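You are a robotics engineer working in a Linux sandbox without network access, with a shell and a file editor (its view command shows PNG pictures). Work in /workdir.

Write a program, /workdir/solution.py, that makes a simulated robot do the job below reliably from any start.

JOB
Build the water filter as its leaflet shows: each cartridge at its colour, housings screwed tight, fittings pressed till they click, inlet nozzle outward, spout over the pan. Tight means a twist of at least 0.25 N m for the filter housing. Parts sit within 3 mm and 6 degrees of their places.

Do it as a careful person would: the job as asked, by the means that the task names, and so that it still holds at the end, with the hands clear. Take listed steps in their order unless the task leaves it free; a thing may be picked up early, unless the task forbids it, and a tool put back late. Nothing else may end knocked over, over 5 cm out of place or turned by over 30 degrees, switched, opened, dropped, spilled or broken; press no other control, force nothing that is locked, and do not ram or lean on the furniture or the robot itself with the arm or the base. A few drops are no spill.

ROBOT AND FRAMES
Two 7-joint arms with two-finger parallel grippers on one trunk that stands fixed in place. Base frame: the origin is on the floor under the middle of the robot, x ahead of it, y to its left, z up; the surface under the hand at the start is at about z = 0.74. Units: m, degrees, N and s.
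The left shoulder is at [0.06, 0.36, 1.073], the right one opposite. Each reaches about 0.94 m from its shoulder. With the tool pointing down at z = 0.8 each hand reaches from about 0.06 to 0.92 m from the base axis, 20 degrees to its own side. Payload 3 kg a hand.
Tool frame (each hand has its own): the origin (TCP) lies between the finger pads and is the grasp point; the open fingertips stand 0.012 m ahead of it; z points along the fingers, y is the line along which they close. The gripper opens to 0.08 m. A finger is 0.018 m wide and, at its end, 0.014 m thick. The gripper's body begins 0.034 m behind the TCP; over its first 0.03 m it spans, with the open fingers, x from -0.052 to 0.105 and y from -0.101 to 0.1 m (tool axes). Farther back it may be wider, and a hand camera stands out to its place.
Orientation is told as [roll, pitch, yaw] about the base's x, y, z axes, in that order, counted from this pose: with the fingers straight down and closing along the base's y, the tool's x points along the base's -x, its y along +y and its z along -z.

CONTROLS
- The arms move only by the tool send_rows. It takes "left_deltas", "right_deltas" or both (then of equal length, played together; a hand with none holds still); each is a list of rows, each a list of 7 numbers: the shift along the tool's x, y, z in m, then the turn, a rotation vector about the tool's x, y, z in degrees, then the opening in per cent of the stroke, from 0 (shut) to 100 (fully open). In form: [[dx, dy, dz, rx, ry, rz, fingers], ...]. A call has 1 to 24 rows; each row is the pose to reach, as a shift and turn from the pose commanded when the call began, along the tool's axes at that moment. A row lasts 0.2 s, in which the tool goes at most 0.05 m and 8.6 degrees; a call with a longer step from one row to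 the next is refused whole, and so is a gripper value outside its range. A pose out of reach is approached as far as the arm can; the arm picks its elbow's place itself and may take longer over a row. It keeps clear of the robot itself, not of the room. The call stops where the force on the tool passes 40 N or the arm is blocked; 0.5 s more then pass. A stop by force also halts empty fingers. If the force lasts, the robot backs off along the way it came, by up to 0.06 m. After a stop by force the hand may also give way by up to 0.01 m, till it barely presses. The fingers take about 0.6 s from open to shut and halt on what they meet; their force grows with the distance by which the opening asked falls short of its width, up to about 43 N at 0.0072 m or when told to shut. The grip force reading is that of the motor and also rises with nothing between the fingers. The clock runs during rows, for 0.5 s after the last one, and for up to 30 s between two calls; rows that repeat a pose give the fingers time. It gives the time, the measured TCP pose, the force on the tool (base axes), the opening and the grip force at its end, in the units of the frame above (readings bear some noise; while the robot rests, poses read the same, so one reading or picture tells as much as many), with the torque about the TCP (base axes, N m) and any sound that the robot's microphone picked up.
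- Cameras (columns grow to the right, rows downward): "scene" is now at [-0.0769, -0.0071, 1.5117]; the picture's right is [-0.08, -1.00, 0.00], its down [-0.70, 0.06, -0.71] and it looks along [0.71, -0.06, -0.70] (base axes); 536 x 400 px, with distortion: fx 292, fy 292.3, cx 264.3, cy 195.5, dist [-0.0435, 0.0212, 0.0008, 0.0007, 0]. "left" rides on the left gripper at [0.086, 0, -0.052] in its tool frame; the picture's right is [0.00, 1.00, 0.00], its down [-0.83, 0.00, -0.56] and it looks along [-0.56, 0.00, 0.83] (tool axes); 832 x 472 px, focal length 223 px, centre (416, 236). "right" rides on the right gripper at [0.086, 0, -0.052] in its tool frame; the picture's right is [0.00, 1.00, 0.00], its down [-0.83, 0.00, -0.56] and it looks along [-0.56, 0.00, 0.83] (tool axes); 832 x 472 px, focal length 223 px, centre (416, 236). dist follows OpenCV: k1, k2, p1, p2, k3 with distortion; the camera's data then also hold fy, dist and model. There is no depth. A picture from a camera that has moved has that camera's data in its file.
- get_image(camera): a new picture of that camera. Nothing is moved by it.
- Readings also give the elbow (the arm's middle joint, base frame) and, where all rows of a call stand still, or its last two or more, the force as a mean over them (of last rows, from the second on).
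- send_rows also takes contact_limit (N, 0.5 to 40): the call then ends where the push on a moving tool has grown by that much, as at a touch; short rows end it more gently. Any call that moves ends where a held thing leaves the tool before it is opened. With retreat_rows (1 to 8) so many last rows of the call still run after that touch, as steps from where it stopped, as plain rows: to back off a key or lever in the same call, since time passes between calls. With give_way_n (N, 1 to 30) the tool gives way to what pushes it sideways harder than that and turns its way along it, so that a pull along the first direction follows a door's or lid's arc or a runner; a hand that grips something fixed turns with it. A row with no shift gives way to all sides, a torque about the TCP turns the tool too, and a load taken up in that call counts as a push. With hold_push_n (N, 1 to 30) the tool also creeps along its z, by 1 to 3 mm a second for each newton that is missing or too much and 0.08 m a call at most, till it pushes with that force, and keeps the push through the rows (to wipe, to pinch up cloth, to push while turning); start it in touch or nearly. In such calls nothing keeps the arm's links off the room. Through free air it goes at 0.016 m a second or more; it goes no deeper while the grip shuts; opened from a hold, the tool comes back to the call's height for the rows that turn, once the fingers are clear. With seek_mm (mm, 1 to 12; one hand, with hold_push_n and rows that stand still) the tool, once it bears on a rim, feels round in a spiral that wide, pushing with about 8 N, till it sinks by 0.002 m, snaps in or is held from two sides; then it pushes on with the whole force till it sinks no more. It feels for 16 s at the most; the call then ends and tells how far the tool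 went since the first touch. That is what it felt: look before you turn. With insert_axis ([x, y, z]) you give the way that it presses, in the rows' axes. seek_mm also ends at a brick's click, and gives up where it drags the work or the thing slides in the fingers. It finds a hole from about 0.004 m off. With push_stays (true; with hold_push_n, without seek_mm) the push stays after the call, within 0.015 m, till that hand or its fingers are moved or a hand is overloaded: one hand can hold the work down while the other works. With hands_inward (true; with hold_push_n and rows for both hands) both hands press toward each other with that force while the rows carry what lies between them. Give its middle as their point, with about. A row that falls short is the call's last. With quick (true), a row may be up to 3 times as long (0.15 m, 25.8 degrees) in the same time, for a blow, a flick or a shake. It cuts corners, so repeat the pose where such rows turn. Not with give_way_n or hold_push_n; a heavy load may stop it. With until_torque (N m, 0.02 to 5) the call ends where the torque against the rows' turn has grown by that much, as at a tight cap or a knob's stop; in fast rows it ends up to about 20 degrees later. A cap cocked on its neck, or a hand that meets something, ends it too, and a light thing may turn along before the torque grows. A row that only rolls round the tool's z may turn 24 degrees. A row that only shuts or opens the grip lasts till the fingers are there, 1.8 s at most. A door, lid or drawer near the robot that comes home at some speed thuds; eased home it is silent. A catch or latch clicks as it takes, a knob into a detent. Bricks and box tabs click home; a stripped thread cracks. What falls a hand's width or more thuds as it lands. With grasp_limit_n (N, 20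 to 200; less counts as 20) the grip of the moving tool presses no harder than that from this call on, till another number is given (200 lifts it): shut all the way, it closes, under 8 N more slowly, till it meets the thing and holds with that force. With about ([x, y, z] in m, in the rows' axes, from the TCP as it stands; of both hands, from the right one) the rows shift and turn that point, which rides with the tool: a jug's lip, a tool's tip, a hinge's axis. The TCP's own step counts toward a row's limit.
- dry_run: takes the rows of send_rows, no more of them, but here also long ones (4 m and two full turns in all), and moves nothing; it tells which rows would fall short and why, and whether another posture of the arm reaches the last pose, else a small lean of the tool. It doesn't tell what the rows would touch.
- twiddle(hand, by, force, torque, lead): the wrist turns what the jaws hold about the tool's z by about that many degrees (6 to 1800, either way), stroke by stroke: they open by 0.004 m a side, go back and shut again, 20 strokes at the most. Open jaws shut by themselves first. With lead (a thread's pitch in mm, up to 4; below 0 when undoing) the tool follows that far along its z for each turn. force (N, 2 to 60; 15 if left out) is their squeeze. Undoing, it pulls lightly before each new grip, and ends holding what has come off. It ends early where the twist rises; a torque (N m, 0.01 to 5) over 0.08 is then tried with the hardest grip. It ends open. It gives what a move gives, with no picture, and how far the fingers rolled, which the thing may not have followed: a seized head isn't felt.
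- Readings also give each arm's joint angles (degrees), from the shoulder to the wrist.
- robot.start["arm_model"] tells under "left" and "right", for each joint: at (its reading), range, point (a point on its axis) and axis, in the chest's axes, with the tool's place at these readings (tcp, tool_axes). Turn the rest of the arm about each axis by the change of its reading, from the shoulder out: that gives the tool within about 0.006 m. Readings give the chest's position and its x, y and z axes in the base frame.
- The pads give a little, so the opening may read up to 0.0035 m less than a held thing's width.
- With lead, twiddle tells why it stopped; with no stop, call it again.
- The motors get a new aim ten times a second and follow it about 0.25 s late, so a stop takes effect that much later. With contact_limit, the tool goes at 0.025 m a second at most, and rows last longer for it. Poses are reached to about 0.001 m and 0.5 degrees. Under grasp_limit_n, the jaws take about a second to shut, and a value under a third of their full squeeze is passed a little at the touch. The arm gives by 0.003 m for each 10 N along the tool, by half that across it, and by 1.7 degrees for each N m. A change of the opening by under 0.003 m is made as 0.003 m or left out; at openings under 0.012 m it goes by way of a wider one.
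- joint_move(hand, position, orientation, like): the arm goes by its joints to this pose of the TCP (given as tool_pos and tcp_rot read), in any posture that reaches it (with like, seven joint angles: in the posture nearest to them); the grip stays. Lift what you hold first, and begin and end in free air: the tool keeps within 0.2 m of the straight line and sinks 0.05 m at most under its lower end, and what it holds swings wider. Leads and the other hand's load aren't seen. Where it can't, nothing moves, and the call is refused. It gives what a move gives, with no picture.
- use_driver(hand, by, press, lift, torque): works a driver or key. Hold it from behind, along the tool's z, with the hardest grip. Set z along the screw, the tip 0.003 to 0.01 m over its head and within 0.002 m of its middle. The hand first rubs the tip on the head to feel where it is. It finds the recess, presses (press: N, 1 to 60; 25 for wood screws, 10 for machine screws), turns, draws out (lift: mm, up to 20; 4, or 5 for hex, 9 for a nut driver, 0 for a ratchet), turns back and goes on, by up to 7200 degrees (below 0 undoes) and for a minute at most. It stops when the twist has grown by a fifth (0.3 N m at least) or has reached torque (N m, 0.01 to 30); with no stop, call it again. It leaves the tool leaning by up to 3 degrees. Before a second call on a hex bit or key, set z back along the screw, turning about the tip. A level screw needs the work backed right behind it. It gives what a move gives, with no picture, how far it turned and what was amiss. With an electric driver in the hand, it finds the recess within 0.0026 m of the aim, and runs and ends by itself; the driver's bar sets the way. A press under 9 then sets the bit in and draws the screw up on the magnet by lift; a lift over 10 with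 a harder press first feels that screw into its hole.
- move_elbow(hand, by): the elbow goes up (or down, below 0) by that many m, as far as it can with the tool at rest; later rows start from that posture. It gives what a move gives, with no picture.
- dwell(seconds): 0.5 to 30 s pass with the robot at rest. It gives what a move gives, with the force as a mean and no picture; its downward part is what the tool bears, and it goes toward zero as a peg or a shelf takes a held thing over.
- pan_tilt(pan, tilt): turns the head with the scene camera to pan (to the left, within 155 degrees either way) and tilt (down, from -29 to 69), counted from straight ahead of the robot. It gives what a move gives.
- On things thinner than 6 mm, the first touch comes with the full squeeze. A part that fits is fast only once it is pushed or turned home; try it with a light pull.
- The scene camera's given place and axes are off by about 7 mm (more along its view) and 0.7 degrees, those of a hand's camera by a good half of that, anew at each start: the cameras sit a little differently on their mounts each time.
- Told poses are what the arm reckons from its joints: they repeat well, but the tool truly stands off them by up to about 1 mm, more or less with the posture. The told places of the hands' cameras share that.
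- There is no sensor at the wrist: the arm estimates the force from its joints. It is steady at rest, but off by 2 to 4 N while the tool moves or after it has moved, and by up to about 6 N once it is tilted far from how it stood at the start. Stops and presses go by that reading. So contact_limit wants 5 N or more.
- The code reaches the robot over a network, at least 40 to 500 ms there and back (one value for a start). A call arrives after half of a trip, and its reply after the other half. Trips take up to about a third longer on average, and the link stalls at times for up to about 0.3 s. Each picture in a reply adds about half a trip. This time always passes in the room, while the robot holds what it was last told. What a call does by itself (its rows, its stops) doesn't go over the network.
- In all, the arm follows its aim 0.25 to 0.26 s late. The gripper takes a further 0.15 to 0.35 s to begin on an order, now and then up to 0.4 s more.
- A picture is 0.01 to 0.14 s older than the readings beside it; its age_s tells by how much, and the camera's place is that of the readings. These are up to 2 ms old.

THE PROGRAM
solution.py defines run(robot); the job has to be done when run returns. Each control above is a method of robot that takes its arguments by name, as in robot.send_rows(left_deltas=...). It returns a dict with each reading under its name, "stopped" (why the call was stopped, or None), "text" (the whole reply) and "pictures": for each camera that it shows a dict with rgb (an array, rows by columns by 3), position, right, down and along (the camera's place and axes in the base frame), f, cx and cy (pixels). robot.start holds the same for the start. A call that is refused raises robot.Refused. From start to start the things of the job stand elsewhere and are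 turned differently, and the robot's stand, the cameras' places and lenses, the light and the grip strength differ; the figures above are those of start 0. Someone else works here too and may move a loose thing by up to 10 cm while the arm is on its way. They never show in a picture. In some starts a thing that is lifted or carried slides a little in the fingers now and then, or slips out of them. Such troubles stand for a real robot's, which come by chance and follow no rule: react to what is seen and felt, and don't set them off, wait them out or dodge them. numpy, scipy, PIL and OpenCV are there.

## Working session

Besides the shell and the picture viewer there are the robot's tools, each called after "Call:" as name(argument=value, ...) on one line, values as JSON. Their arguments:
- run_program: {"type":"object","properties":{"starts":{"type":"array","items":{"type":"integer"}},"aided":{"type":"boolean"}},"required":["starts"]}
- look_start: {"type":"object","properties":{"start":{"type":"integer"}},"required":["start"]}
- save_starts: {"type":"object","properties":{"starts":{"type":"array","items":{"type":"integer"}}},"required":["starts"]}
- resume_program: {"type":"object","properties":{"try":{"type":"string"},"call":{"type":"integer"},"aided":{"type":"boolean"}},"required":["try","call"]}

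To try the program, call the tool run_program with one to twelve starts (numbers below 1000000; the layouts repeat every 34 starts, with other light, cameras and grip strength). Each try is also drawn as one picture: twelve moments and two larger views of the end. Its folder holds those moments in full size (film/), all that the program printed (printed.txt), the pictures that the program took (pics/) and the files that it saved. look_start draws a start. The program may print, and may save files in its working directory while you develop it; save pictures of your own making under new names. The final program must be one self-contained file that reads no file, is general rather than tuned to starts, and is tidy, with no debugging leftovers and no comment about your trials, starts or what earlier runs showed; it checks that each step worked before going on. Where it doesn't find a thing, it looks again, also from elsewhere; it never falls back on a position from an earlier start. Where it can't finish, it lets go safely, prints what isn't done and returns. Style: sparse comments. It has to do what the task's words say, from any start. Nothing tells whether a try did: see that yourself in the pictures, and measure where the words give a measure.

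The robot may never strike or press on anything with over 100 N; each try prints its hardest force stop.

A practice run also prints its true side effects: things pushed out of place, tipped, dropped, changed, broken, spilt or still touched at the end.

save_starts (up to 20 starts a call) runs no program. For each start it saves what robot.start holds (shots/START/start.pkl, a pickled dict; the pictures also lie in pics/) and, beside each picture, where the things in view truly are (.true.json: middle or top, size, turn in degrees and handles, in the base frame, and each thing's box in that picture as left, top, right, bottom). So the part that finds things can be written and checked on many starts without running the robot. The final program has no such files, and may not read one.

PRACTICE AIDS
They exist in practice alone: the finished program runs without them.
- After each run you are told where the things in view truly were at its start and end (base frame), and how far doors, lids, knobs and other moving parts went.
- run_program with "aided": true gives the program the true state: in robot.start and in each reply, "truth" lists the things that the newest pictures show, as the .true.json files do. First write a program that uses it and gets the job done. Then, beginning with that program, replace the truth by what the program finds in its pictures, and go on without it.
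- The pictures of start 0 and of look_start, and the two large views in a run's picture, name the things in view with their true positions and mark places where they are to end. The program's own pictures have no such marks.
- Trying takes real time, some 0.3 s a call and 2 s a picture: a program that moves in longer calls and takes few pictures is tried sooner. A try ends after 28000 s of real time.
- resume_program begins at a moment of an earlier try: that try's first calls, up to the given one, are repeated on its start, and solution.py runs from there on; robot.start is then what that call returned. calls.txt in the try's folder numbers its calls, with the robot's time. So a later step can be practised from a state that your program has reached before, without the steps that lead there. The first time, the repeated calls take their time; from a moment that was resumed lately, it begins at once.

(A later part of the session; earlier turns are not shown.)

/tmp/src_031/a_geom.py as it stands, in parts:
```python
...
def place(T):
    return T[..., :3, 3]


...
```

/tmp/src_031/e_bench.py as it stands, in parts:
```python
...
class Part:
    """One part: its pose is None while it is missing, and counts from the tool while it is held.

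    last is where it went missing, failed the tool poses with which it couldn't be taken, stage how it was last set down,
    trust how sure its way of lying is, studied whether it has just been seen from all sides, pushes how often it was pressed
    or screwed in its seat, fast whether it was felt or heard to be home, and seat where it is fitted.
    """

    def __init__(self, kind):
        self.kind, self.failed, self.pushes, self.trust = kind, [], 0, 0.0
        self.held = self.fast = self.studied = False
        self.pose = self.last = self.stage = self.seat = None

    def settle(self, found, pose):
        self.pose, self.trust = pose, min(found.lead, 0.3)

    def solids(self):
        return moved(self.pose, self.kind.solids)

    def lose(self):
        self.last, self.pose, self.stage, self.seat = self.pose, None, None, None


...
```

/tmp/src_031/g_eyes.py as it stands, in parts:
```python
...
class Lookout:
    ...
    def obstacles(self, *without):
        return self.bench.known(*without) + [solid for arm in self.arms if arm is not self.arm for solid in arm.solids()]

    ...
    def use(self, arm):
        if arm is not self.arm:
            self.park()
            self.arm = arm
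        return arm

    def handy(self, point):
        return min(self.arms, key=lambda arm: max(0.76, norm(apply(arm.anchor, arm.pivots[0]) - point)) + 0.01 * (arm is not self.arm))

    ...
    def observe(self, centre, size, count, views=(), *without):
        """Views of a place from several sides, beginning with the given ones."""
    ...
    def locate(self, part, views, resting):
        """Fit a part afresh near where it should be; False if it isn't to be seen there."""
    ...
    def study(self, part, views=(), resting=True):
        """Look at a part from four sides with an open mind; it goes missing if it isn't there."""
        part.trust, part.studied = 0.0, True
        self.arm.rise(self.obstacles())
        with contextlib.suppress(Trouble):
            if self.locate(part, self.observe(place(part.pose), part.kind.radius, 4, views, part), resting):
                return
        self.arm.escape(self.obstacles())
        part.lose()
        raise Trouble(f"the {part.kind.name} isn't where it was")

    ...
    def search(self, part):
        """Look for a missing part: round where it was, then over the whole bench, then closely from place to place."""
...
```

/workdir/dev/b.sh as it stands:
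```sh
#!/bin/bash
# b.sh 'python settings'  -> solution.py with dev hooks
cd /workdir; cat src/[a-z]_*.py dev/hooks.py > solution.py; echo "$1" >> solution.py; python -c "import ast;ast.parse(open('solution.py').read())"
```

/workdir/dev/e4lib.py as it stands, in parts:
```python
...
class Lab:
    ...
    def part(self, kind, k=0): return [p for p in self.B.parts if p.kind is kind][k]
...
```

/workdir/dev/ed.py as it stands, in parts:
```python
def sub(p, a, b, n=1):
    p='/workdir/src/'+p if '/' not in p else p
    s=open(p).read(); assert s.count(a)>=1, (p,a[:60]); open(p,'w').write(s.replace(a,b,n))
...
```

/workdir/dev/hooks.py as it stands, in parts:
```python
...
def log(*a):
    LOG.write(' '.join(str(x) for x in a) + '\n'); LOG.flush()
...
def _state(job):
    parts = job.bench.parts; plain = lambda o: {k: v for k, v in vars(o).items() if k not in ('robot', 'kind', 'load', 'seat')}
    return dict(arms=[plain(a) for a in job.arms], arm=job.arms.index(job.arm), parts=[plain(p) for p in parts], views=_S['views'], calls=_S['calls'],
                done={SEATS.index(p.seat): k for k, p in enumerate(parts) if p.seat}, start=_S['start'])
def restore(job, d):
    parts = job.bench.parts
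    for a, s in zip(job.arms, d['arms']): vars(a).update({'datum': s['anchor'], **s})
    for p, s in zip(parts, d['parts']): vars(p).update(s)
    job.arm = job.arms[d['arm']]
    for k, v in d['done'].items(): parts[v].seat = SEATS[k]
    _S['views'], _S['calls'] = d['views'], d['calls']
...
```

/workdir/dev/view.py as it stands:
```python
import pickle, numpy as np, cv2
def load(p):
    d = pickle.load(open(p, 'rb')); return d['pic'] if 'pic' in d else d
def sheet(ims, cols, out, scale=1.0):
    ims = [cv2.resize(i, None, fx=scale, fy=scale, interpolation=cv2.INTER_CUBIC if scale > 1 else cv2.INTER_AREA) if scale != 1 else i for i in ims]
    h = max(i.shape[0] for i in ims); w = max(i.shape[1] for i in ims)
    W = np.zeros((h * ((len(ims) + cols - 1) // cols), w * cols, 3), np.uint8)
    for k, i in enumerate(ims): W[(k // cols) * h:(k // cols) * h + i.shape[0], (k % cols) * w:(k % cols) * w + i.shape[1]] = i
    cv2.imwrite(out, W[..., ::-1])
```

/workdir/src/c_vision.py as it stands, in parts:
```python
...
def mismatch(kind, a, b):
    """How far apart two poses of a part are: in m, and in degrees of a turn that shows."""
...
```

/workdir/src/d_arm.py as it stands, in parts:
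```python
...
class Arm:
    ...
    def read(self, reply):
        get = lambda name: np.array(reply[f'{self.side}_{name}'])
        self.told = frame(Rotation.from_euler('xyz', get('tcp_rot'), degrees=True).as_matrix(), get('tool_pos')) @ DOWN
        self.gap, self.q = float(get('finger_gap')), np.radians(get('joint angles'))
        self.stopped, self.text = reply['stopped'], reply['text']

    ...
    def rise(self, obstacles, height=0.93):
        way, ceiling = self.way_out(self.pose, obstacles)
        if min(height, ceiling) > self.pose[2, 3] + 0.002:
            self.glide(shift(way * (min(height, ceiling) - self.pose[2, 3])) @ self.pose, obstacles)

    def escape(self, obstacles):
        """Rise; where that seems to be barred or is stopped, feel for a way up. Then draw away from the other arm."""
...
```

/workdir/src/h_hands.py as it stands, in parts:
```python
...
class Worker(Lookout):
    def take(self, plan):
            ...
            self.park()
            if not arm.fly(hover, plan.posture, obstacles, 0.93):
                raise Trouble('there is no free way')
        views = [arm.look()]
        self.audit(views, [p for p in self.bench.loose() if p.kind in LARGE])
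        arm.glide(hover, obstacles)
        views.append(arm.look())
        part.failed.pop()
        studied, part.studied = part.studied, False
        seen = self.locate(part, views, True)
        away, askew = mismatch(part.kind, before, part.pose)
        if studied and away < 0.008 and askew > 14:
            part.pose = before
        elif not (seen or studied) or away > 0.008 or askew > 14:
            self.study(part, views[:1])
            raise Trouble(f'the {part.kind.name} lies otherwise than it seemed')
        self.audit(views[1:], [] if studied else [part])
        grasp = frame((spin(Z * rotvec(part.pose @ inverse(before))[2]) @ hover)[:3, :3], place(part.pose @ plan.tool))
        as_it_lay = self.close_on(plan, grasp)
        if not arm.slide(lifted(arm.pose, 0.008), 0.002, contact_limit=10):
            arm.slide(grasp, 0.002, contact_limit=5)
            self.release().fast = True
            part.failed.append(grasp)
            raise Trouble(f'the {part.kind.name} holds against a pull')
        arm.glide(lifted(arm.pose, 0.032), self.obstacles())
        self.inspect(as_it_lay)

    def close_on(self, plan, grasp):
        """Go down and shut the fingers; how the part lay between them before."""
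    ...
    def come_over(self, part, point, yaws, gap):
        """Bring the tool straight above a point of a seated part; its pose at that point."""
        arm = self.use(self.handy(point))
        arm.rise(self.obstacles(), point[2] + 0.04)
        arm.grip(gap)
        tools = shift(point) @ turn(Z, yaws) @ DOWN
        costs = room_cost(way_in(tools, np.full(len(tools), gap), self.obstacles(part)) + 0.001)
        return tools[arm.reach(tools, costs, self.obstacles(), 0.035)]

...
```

View /workdir/dev/o.png

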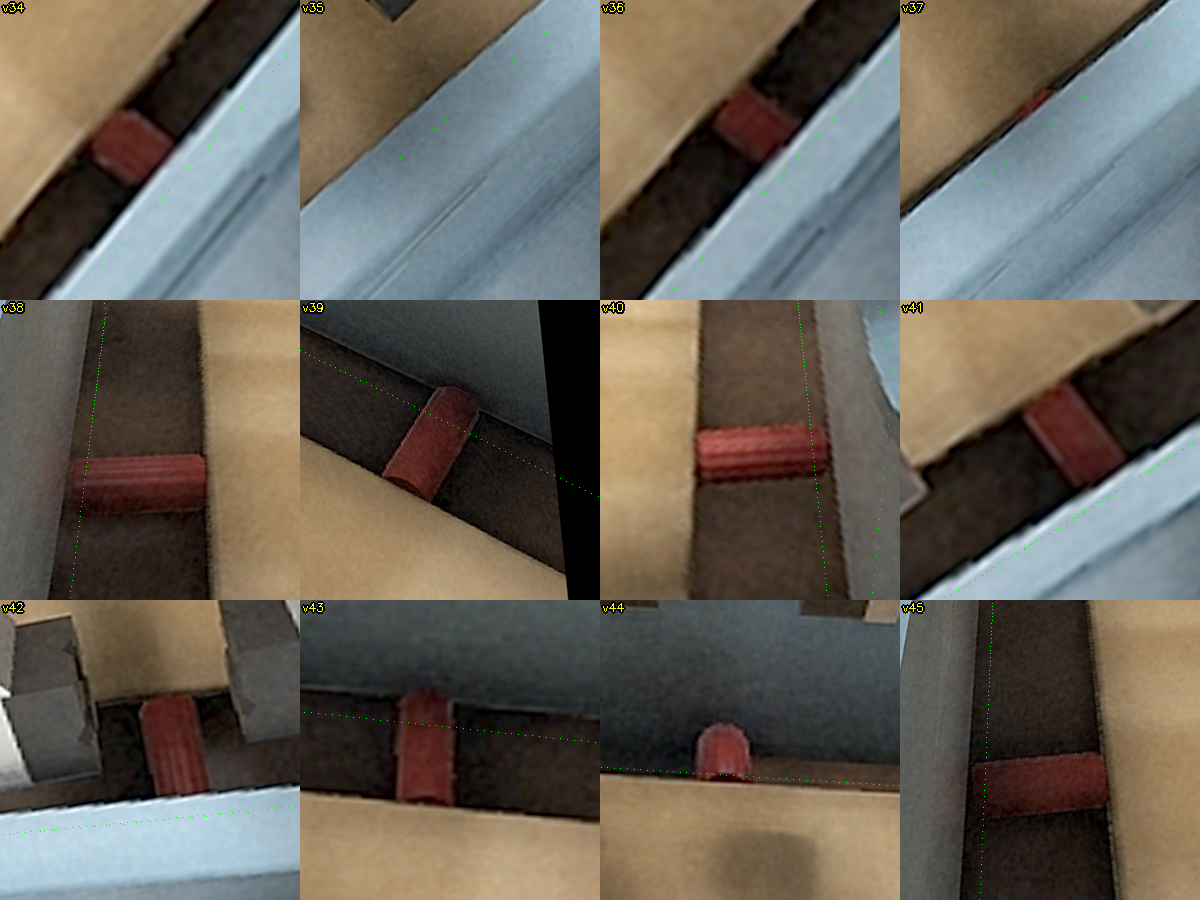

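```bash
cd /workdir; cat > dev/t23.py <<'EOF'
import glob, re, collections
rows=[]
for f in sorted(glob.glob('/workdir/runs/03[01]_start*/log.txt')):
    L=open(f).read().split('\n')
    for i,l in enumerate(L):
        if l.startswith(' TAKE'):
            loc=None; res='ok'
            for m in L[i+1:i+60]:
                if m.startswith('  LOCATE') and loc is None: loc=m
                if m.startswith(' TROUBLE'): res=m[9:]; break
                if m.startswith((' INSERT',' SET_DOWN','==')): break
            if loc:
                s=re.search(r'q ([\d.-]+) e ([\d.-]+) f ([\d.-]+) s ([\d.]+) lead ([\d.]+)',loc)
                if s: rows.append((float(s[4]),float(s[5]),float(s[1]),f.split('/')[3],' '.join(l.split()[1:4]),res))
rows.sort()
for r in rows[:45]: print(r)
print(len(rows))
print([r for r in rows[45:] if r[5]!='ok' and 'otherwise' not in r[5]])
EOF
dev/py dev/t23.py | cut -c1-2500
```

```text
(0.0, 0.38, 0.0, '030_start17', 'direct drip pan', "the drip pan isn't where it was")
(0.5, 0.27, 0.54, '031_start21', 'stand inlet sieve', 'the fingers have missed the inlet sieve')
(0.5, 0.48, 0.78, '031_start21', 'stand inlet sieve', 'the inlet sieve lies otherwise than it seemed')
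(0.6, 1.0, 0.77, '031_start24', 'direct inlet sieve', 'ok')
(0.9, 1.0, 0.87, '030_start10', 'direct inlet sieve', 'ok')
(0.9, 1.0, 0.96, '031_start23', 'direct inlet sieve', 'ok')
(1.0, 0.14, 0.77, '031_start21', 'direct inlet sieve', 'there is no room for the fingers')
(1.1, 1.0, 0.86, '030_start17', 'direct inlet sieve', 'ok')
(1.2, 0.66, 0.77, '031_start24', 'direct inlet elbow', 'ok')
(1.2, 1.0, 0.84, '030_start3', 'direct inlet sieve', 'ok')
(1.2, 1.0, 0.91, '031_start19', 'direct inlet sieve', 'ok')
(1.3, 0.57, 0.76, '031_start28', 'direct inlet elbow', 'ok')
(1.3, 0.58, 0.73, '031_start26', 'direct inlet elbow', 'ok')
(1.3, 0.59, 0.63, '030_start4', 'direct inlet elbow', 'ok')
(1.3, 0.59, 0.74, '030_start16', 'direct inlet elbow', 'ok')
(1.3, 0.59, 0.76, '031_start20', 'direct inlet elbow', 'ok')
(1.3, 0.6, 0.73, '030_start18', 'direct inlet elbow', 'ok')
(1.3, 0.61, 0.72, '030_start8', 'direct inlet elbow', 'ok')
(1.3, 0.62, 0.74, '031_start19', 'direct inlet elbow', 'ok')
(1.3, 0.7, 0.66, '030_start1', 'direct inlet elbow', 'ok')
(1.3, 0.7, 0.69, '030_start12', 'direct inlet elbow', 'ok')
(1.3, 0.71, 0.7, '030_start3', 'direct inlet elbow', 'ok')
(1.3, 0.8, 0.76, '030_start17', 'direct inlet elbow', 'ok')
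(1.3, 1.0, 0.7, '030_start17', 'direct sediment cartridge', 'ok')
(1.3, 1.0, 0.87, '030_start16', 'direct inlet sieve', 'ok')
(1.3, 1.0, 0.9, '030_start8', 'direct inlet sieve', 'ok')
(1.3, 1.0, 0.93, '030_start4', 'direct inlet sieve', 'ok')
(1.4, 0.78, 0.75, '031_start27', 'direct link tube', 'ok')
(1.4, 0.79, 0.73, '030_start16', 'direct link tube', 'the link tube holds against a pull')
(1.4, 0.81, 0.75, '030_start18', 'direct link tube', 'ok')
(1.4, 0.86, 0.71, '030_start4', 'direct link tube', 'ok')
(1.4, 0.9, 0.77, '031_start21', 'direct link tube', 'ok')
(1.4, 0.91, 0.79, '031_start26', 'direct link tube', 'ok')
(1.4, 0.93, 0.74, '030_start16', 'direct link tube', 'ok')
(1.4, 0.93, 0.81, '030_start17', 'direct link tube', 'ok')
(1.4, 0.97, 0.76, '030_start3', 'direct link tube', 'ok')
(1.4, 0.97, 0.81, '030_start8', 'direct link tube', 'ok')
(1.4, 0.99, 0.82, '030_start12', 'direct link tube', 'ok')
(1.4, 0.99, 0.87, '030_start8', 'fetch link tube', 'ok')
(1.4, 1.0, 0.69, '030_start6', 'direct inlet sieve', 'ok')
(1.4, 1.0, 0.83, '031_start26', 'direct inlet sieve', 'ok')
(1.4, 1.0, 0.84, '031_start21', 'stand inlet sieve', 'the fingers have met something')
(1.4, 1.0, 0.85, '031_start28', 'direct link tube', 'ok')
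(1.5, 0.48, 0.65, '030_start10', 'direct inlet elbow', 'ok')
(1.5, 0.49, 0.71, '030_start6', 'direct inlet elbow', 'ok')
523
[(1.6, 0.07, 0.8, '031_start21', 'stand inlet sieve', 'the fingers have missed the inlet sieve'), (1.8, 0.06, 0.83, '031_start21', 'direct inlet sieve', 'the fingers have missed the inlet sieve'), (1.8, 0.21, 0.84, '031_start21', 'direct inlet sieve', 'the fingers have missed the inlet sieve'), (1.9, 0.09, 0.41, '031_start25', 'direct tap knob', 'things have been moved'), (1.9, 0.5, 0.35, '030_start3', 'direct drip grid', "the drip grid isn't where it was"), (1.9, 0.63, 0.7, '031_start19', 'fetch inlet elbow', 'the fingers have missed the inlet elbow'), (2.0, 0.47, 0.25, '030_start8', 'direct tap valve', "the tap valve isn't where it was"), (2.0, 0.48, 0.67, '030_start4', 'fetch tap valve', 'the fingers have missed the tap valve'), (2.0, 0.6, 0.29, '030_start4', 'fetch flush stopper', "the flush stopper isn't where it was"), (2.0, 0.92, 0.67, '030_start8', 'direct spout 3.9', 'there is no room for the fingers'), (2.1, 0.88, 0.45, '031_start20', 'stand link tube', 'things have been moved'), (2.1, 1.0, 0.21, '031_start22', 'fetch flush stopper', "the arm was stopped on its way: stopped in row 12 (right hand): the force on the tool changed by as much as was asked; the commanded pose now lies on the row's line, as far along as the tool got"), (2.2, 0.2, 0.29, '031_start27', 'direct inlet sieve', "the inlet sieve isn't where it was"), (2.4, 0.83, 0.85, '031_start19', 'fetch inlet elbow', 'the fingers have missed the inlet elbow'), (2.4, 1.0, 0.76, '031_start19', 'direct filter housing', 'there is no room for the fingers'), (2.5, 1.0, 0.78, '030_start8', 'fetch link tube', 'the fingers have missed the link tube'), (2.5, 1.0, 0.83, '030_start8', 'fetch link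 tube', 'there is no room for the fingers'), (2.5, 1.0, 0.85, '030_start17', 'fetch link tube', 'the fingers have missed the link tube'), (2.6, 1.0, 0.77, '030_start16', 'fetch link tube', 'the fingers have missed the link tube'), (2.6, 1.0, 0.88, '031_start22', 'fetch link tube', 'the fingers have missed the link tube'), (2.6, 1.0, 0.91, '031_start22', 'fetch link tube', 'the fingers have missed the link tube')]
```

```bash
cd /workdir; cat >> dev/t23.py <<'EOF'
print()
for r in sorted(rows,key=lambda r:r[1])[:32]: print(r)
EOF
dev/py dev/t23.py | tail -33 | cut -c1-200; sed -n 225,345p src/c_vision.py
```

```text
(1.8, 0.06, 0.83, '031_start21', 'direct inlet sieve', 'the fingers have missed the inlet sieve')
(2.1, 0.06, 0.43, '031_start19', 'fetch inlet elbow', 'the inlet elbow lies otherwise than it seemed')
(1.6, 0.07, 0.8, '031_start21', 'stand inlet sieve', 'the fingers have missed the inlet sieve')
(1.9, 0.09, 0.41, '031_start25', 'direct tap knob', 'things have been moved')
(1.9, 0.1, 0.61, '030_start17', 'direct tap knob', 'ok')
(1.7, 0.12, 0.62, '030_start4', 'direct filter housing', 'ok')
(1.0, 0.14, 0.77, '031_start21', 'direct inlet sieve', 'there is no room for the fingers')
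(1.6, 0.14, 0.6, '030_start12', 'direct filter housing', 'ok')
(1.8, 0.15, 0.67, '031_start27', 'direct tap knob', 'ok')
(1.8, 0.17, 0.7, '031_start27', 'direct tap knob', 'the tap knob lies otherwise than it seemed')
(1.9, 0.18, 0.63, '031_start20', 'direct tap knob', 'ok')
(2.0, 0.18, 0.58, '031_start19', 'direct tap knob', 'ok')
(1.9, 0.19, 0.68, '031_start28', 'direct tap knob', 'ok')
(1.9, 0.19, 0.7, '030_start18', 'direct tap knob', 'ok')
(2.0, 0.2, 0.63, '030_start10', 'direct tap knob', 'ok')
(2.2, 0.2, 0.29, '031_start27', 'direct inlet sieve', "the inlet sieve isn't where it was")
(1.8, 0.21, 0.84, '031_start21', 'direct inlet sieve', 'the fingers have missed the inlet sieve')
(1.9, 0.21, 0.62, '031_start26', 'direct tap knob', 'ok')
(1.7, 0.25, 0.7, '031_start24', 'direct filter housing', 'ok')
(1.8, 0.25, 0.7, '031_start27', 'direct tap knob', 'the tap knob lies otherwise than it seemed')
(1.9, 0.25, 0.71, '030_start3', 'direct tap knob', 'ok')
(1.9, 0.25, 0.72, '030_start4', 'fetch tap valve', 'the tap valve lies otherwise than it seemed')
(0.5, 0.27, 0.54, '031_start21', 'stand inlet sieve', 'the fingers have missed the inlet sieve')
(1.8, 0.28, 0.72, '030_start3', 'fetch tap valve', 'ok')
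(1.9, 0.28, 0.66, '031_start27', 'fetch tap valve', 'ok')
(1.9, 0.28, 0.67, '030_start8', 'direct tap knob', 'ok')
(1.8, 0.29, 0.69, '031_start25', 'direct tap knob', 'ok')
(1.7, 0.31, 0.65, '031_start26', 'direct filter housing', 'ok')
(1.8, 0.31, 0.69, '030_start4', 'direct tap knob', 'ok')
(1.7, 0.34, 0.64, '030_start4', 'direct filter housing', 'ok')
(1.8, 0.35, 0.68, '031_start24', 'direct tap knob', 'ok')
(0.0, 0.38, 0.0, '030_start17', 'direct drip pan', "the drip pan isn't where it was")
        self.supports = [s for s in known if s.distance(centre) < radius] + ROOM[:1] if loose else []
        self.probes = kind.cloud.points[::len(kind.cloud.points) // 80 + 1]

    def agreement(self, poses):
        return sum(np.array(w.agreement(self.kind, poses)) / size for w, size in zip(self.windows, self.sizes))

    def merit(self, poses):
        merit = self.agreement(poses)[0] / len(self.windows)
        if self.supports:
            gap = distance(self.supports, apply(poses, self.probes)).min(1)
            merit -= 40 * np.maximum(abs(gap - 0.0005) - 0.002, 0)
        return merit

    def climb(self, poses, size, doubt=lambda poses: 0):
        """Better poses by trial and error, the best first."""
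        merit = self.merit(poses) - doubt(poses)
        for keep, scale in ((48, 1), (32, 0.7), (20, 0.5), (12, 0.4), (8, 0.3), (6, 0.2), (6, 0.12), (6, 0.08)):
            best = np.argsort(-merit)[:keep]
            poses, merit = poses[best], merit[best]
            n = max(10, min(60, 300 // len(best)))
            parents = np.repeat(poses, n, 0)
            steps = RANDOM.normal(0, size * scale, (len(parents), 6)) * (RANDOM.random((len(parents), 6)) < 0.55)
            pivots = apply(parents, self.kind.points[RANDOM.integers(len(self.kind.points), size=(len(parents), 1))])[:, 0]
            trials = shift(steps[:, :3]) @ about(pivots, spin(steps[:, 3:] * 1.5 / self.kind.radius)) @ parents
            merits = (self.merit(trials) - doubt(trials)).reshape(-1, n)
            best, better = merits.argmax(1) + np.arange(len(poses)) * n, merits.max(1) > merit
            poses[better], merit[better] = trials[best[better]], merits.max(1)[better]
        return poses[np.argsort(-merit)]

    def refine(self, pose, spread=(0.003,) * 3 + (0.15,) * 3, axes=SAME, reaches=(3, 2.5, 2, 1.5, 1.5), pivot=SAME):
        """Fit the outline; the spread of the pose counts along the given axes, at the pivot. Each view may be a little off."""
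        cameras = inverse(np.array([w.pose for w in self.windows]))
        posed = lambda x: nudge(pose @ pivot, (x[:6].reshape(2, 3) @ axes[:3, :3].T).ravel()) @ inverse(pivot)
        play = [0.0004 if len(cameras) > 1 else 1e-6] * 3 * len(cameras)
        x, matches = align([(w, self.kind.seen) for w in self.windows],
                           lambda x: cameras @ shift(x[6:].reshape(-1, 3)) @ posed(x), [*spread, *play], reaches)
        return Sighting(self, posed(x), matches)

    def rivals(self, pose):
        """The same part in the same place, but the other way round."""
        flips = [turn(axis, 180) for axis in (X, Y, Z)[:3 if self.kind.turns == 1 else 2 if self.kind.turns else 1]]
        poses = [pose @ flip for flip in flips * (not self.kind.ends) + [turn(Z, 90)] * (self.kind.turns == 2)]
        rounds = [end @ turn(Z, np.arange(0, 360, 10)) for end in (pose, pose @ flips[0])] * (self.kind is ELBOW)
        return poses + [turned[self.merit(turned).argmax()] for turned in rounds]

    def settled(self, pose):
        """The nearest pose in which the part stands or lies flat on what is under it."""
        pose = self.kind.levelled(pose)
        drop = cast(self.supports, apply(pose, self.probes) + Z * 0.01, -Z).min() - 0.01
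        return shift(0, 0, -np.clip(drop, -0.01, 0.01)) @ pose

    def at_home(self, pose, home):
        """The fit with the part on its stand, turned about as in that pose. The spout sags toward its arch there."""
        pose = frame(self.kind.levelled(pose)[:3, :3], place(home))
        if self.kind is not SPOUT:
            return self.refine(pose, (0.002, 0.002, 2e-5, 3e-4, 3e-4, 0.1), reaches=(4, 3, 2.5, 2, 1.5, 1.5))
        pivot = shift(0, 0, 0.016 - SPOUT.middle)
        starts = pose @ turn(Z, np.arange(-32, 33, 8)) @ pivot @ turn(Y, -2.2) @ inverse(pivot)
        fits = [self.refine(start, (6e-4, 6e-4, 2e-5, 0.012, 0.012, 0.1), reaches=(4, 3, 2, 1.5), pivot=pivot) for start in starts]
        return max(fits, key=lambda found: found.edges + found.fill / 4 - 0.002 * mismatch(SPOUT, pose, found.pose)[1])

    def rested(self, found):
        """The fit with the part set down on its stand or on what is under it, if that looks about as good."""
        flat = self.kind.levelled(found.pose)
        askew = mismatch(self.kind, flat, found.pose)[1]
        for home in self.kind.homes:
            if askew < 20 and abs(flat[2, 2]) > 0.9 and norm(place(flat) - place(home)) < 0.02 * (self.kind.turns or 0.2):
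                other = self.at_home(flat, home)
                if other.edges > found.edges - 0.15:
                    return other
        alone = sum(s.distance(apply(found.pose, self.probes)).min() < 0.003 for s in self.supports) < 2
        sight = np.mean([unit(place(flat) - place(window.pose)) for window in self.windows], 0)
        sight = np.r_[sight[:2] / max(-sight[2], 0.5), -1]
        for pose, level in [(flat, True)] * int(askew < 20) + [(found.pose, False)]:
            drop = cast(self.supports, apply(pose, self.kind.cloud.points) + Z * 0.004, -Z).min() - 0.004
            if -0.0035 < drop < (0.008 if level else 0.0035):
                spread = (0.003, 0.003, 2e-5, *[3e-4 if level else 0.02] * 2, 0.1)
                fits = [self.refine(shift(way * drop) @ pose, spread, reaches=(2.5, 2, 1.5)) for way in [-Z, sight][:1 + (drop > 0.002)]]
                other = max(fits, key=lambda fit: fit.edges)
                if other.edges > found.edges - (0.2 if alone else 0.12 if askew < 5 or not level else 0.03):
                    return other
        return found

    def scores(self, found, given=(), trust=0.0):
        most = max(len(f.matches) for f in found) + 5
        return [f.merit + 1.5 * (f.matches - 0.3).sum() / most + self.kind.upright * (f.pose[2, 2] > 0.7) +
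                sum((0.08 + trust) * (askew < 25) - 6 * min(off, 0.02) for off, askew in (mismatch(self.kind, pose, f.pose) for pose in given))
                for f in found]

    def best(self, starts, given=(), trust=0.0):
        """The best fit from the given poses, which have that head start, and from many rough ones; with its lead over other ways of lying."""
        if not self.windows:
            return None
        picks = list(given)
        for pose in self.climb(starts, min(0.006, self.kind.radius / 4)) if len(starts) else ():
            if all(np.any(np.array(mismatch(self.kind, pose, other)) > (0.003, 15)) for other in picks):
                picks.append(pose)
        found = [self.refine(pose) for pose in picks[:len(given) + 3]]
        leader = lambda: found[np.argmax(self.scores(found, given, trust))]
        if leader().edges < 0.22:
            return leader()
        found.append(self.refine(self.settled(leader().pose)))
        for rival in self.rivals(leader().pose):
            found += [self.refine(pose) for pose in (rival, self.climb(rival[None], 0.003)[0])]
        if leader().edges < 0.5:
            found.append(self.refine(self.climb(leader().pose @ spin(RANDOM.normal(0, 0.3, (300, 3))), 0.003)[0]))
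        for step in (X, -X, Y, -Y) if leader().edges < 0.65 else ():
            found.append(self.refine(self.settled(leader().pose @ shift(step * min(0.003, self.kind.radius / 10)))))
        best, scores = leader(), self.scores(found, given, trust)
        others = [score for score, f in zip(scores, found) if mismatch(self.kind, best.pose, f.pose)[1] > 30]
        best.lead = max(scores) - max(others + [max(scores) - 1])
        return best

    def around(self, seed):
        """Rough poses that put some point of the key colour at the seed."""
        points = self.kind.points[self.kind.colours == self.kind.key]
        n = 1500 if self.kind.radius < 0.03 else 3000
        points = points[RANDOM.integers(len(points), size=(n, 2))].mean(1)
        return shift(seed + RANDOM.normal(0, 0.002, (n, 3))) @ orientations(n) @ shift(-points)
```

```bash
cd /workdir; cat > dev/x1.py <<'EOF'
from ed import sub, span
sub('h_hands.py', '''        studied, part.studied = part.studied, False
        seen = self.locate(part, views, True)
        away, askew = mismatch(part.kind, before, part.pose)
        if studied and away < 0.008 and askew > 14:
            part.pose = before
        elif not (seen or studied) or away > 0.008 or askew > 14:
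''', '''        studied, part.studied = part.studied, []
        seen = self.locate(part, views + studied, True) and part.trust > 0.08
        if not (seen or studied) or np.any(np.array(mismatch(part.kind, before, part.pose)) > (0.008, 14)):
''')
sub('h_hands.py', '''        as_it_lay = self.close_on(plan, grasp)
''', '''        try:
            as_it_lay = self.close_on(plan, grasp)
        except Trouble:
            arm.escape(self.obstacles())
            self.study(part)
            raise
''')
sub('g_eyes.py', '''        part.trust, part.studied = 0.0, True
        self.arm.rise(self.obstacles())
        with contextlib.suppress(Trouble):
            if self.locate(part, self.observe(place(part.pose), part.kind.radius, 4, views, part), resting):
                return
''', '''        part.trust = 0.0
        self.arm.rise(self.obstacles())
        with contextlib.suppress(Trouble):
            views = self.observe(place(part.pose), part.kind.radius, 4, views, part)
            if self.locate(part, views, resting):
                part.studied = views[1:]
                return
''')
sub('e_bench.py', '''studied whether it has just been seen from all sides, pushes how often it was pressed
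    or screwed in its seat, fast whether it was felt or heard to be home, and seat where it is fitted.''', '''studied the views of it from all sides, if it hasn't been touched since, pushes how
    often it was pressed or screwed in its seat, fast whether it was felt or heard to be home, and seat where it is fitted.''')
sub('e_bench.py', '''        self.kind, self.failed, self.pushes, self.trust = kind, [], 0, 0.0
        self.held = self.fast = self.studied = False
''', '''        self.kind, self.failed, self.studied, self.pushes, self.trust = kind, [], [], 0, 0.0
        self.held = self.fast = False
''')
sub('e_bench.py', '''        self.last, self.pose, self.stage, self.seat = self.pose, None, None, None
''', '''        self.last, self.pose, self.stage, self.seat, self.studied = self.pose, None, None, None, []
''')
sub('h_hands.py', '''        arm = self.use(self.handy(point))
        arm.rise(self.obstacles(), point[2] + 0.04)
''', '''        arm, part.studied = self.use(self.handy(point)), []
        arm.rise(self.obstacles(), point[2] + 0.04)
''')
EOF
dev/py dev/x1.py; sed -n 1,60p src/c_vision.py; grep -n "LOCATE.*knob" runs/031_start27/log.txt | cut -c1-200
```

```text
# Seeing. Colours are told by warmth, greenness and brightness, as logarithms: their means, then their spreads.

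TINTS = {'table': (0.5, -0.02, 4.2, 0.14, 0.025, 0.4), 'board': (0.54, 0.06, 4.7, 0.09, 0.025, 0.45),
         'pale': (-0.01, 0, 5.1, 0.035, 0.015, 0.3), 'grey': (-0.03, 0, 4.3, 0.05, 0.02, 0.4),
         'white': (0.12, 0, 5.0, 0.08, 0.02, 0.35), 'black': (0.15, 0.003, 3.55, 0.19, 0.03, 0.32),
         'blue': (-0.72, 0.08, 4.3, 0.2, 0.05, 0.5), 'red': (1.25, -0.37, 4.0, 0.22, 0.07, 0.5),
         'orange': (1.1, -0.02, 4.3, 0.16, 0.05, 0.45), 'brass': (1.45, 0.36, 4.1, 0.3, 0.07, 0.7),
         'shade': (0.3, 0.015, 4.6, 0.08, 0.02, 0.3), 'metal': (0.1, 0, 4.8, 0.13, 0.03, 0.55), 'clear': (-0.08, 0.02, 4.2, 0.2, 0.04, 0.5)}
NEAR = 0.13
COLOUR = {name: k for k, name in enumerate([*TINTS, 'any'])}


def likelihood(tints, colour):
    warm, green, bright, *spreads = TINTS[colour]
    across = tints[..., 1] - tints[..., 0] * (green / warm)
    misses = (tints[..., 0] - warm, across, tints[..., 2] - bright)
    return (1 + sum((miss / s) ** 2 for miss, s in zip(misses, spreads)) / 5) ** -4 / float(np.prod(spreads))


def sample(image, pixels):
    flat = pixels.reshape(len(pixels), -1, 2).astype(np.float32)
    return cv2.remap(image, flat, None, cv2.INTER_LINEAR, borderMode=cv2.BORDER_REPLICATE).reshape(*pixels.shape[:-1], 3)


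class View:
    """A picture of a hand camera."""

    def __init__(self, arm, picture):
        self.arm, self.rgb, self.tool, self.gap = arm, picture['rgb'], arm.told, arm.gap
        self.lens = np.array([[picture['f'], 0, picture['cx'] - 0.5], [0, picture['f'], picture['cy'] - 0.5], [0, 0, 1]])
        self.size = np.array(self.rgb.shape[1::-1])

    @property
    def pose(self):
        return self.arm.anchor @ self.tool @ self.arm.mount

    def pixels(self, points):
        """Where points in the camera's own frame show."""
        return (points @ self.lens.T)[..., :2] / np.maximum(points[..., 2:], 1e-3)

    def project(self, points):
        return self.pixels(apply(inverse(self.pose), points))

    def hand(self):
        return moved(self.arm.anchor @ self.tool, fingers(self.gap) + [PALM[1], PALM_IN_VIEW])

    def bounds(self, corners):
        """The pixel bounds of a box, as (left, top), (right, bottom)."""
        q = apply(inverse(self.pose), corners)
        front, back = q[q[:, 2] > 0.005], q[q[:, 2] <= 0.005]
        if not len(front):
            return np.zeros((2, 2), int)
        cut = front[:, None] + (back - front[:, None]) * (front[:, None, 2:] - 0.005) / (front[:, None, 2:] - back[:, 2:])
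        pixels = self.pixels(np.vstack([front, cut.reshape(-1, 3)]))
        return np.clip([pixels.min(0), pixels.max(0) + 2], 0, self.size).astype(int)

    def render(self, solids, lo, hi):
        """Depth and colour of the solids between two pixels."""
762:  LOCATE v[88, 89] tap knob (189.0 -259.5 754.3) -> (189.7 -260.3 757.5) tilt 0 turn 27.0 q 0.75 e 0.65 f 0.96 s 1.8 lead 0.46
779:  LOCATE v[88, 90, 91, 92] tap knob (189.7 -260.3 757.5) -> (188.5 -259.3 754.9) tilt 28 turn 28.0 q 0.61 e 0.51 f 0.93 s 4.2 lead 0.07
797:  LOCATE v[93, 94] tap knob (188.5 -259.3 754.9) -> (189.5 -259.9 757.5) tilt 0 turn 28.0 q 0.70 e 0.60 f 0.97 s 1.8 lead 0.25
814:  LOCATE v[93, 95, 96, 97] tap knob (189.5 -259.9 757.5) -> (188.4 -259.2 754.9) tilt 28 turn 28.0 q 0.61 e 0.51 f 0.94 s 4.2 lead 0.02
832:  LOCATE v[98, 99] tap knob (188.4 -259.2 754.9) -> (189.6 -260.0 757.5) tilt 0 turn 28.0 q 0.70 e 0.60 f 0.97 s 1.8 lead 0.17
849:  LOCATE v[98, 100, 101, 102] tap knob (189.6 -260.0 757.5) -> (188.3 -259.3 755.0) tilt 28 turn 28.2 q 0.61 e 0.51 f 0.97 s 4.2 lead 0.04
867:  LOCATE v[103, 104] tap knob (188.3 -259.3 755.0) -> (188.1 -259.4 754.4) tilt 28 turn 0.3 q 0.67 e 0.57 f 0.94 s 1.8 lead 0.15
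```

```bash
cd /workdir; sed -i "s/if k not in ('robot', 'kind', 'load', 'seat')}/if k not in ('robot', 'kind', 'load', 'seat', 'studied')}/; s/for p, s in zip(parts, d\['parts'\]): vars(p).update(s)/for p, s in zip(parts, d['parts']): vars(p).update(s, studied=[])/" dev/hooks.py dev/lib.py; grep -n "studied" dev/hooks.py dev/lib.py; dev/b.sh 'TROUBLES=22'; python -m pyflakes solution.py 2>/dev/null | head; rm -rf /tmp/src_032; cp -r src /tmp/src_032; df -h /workdir | tail -1; du -sh runs
```

```text
dev/hooks.py:105:    parts = job.bench.parts; plain = lambda o: {k: v for k, v in vars(o).items() if k not in ('robot', 'kind', 'load', 'seat', 'studied')}
dev/hooks.py:111:    for p, s in zip(parts, d['parts']): vars(p).update(s, studied=[])
dev/lib.py:99:    for p, s in zip(parts, d['parts']): vars(p).update(s, studied=[])
/dev/vda        252G   12G   70G  15% /
11G	runs
```

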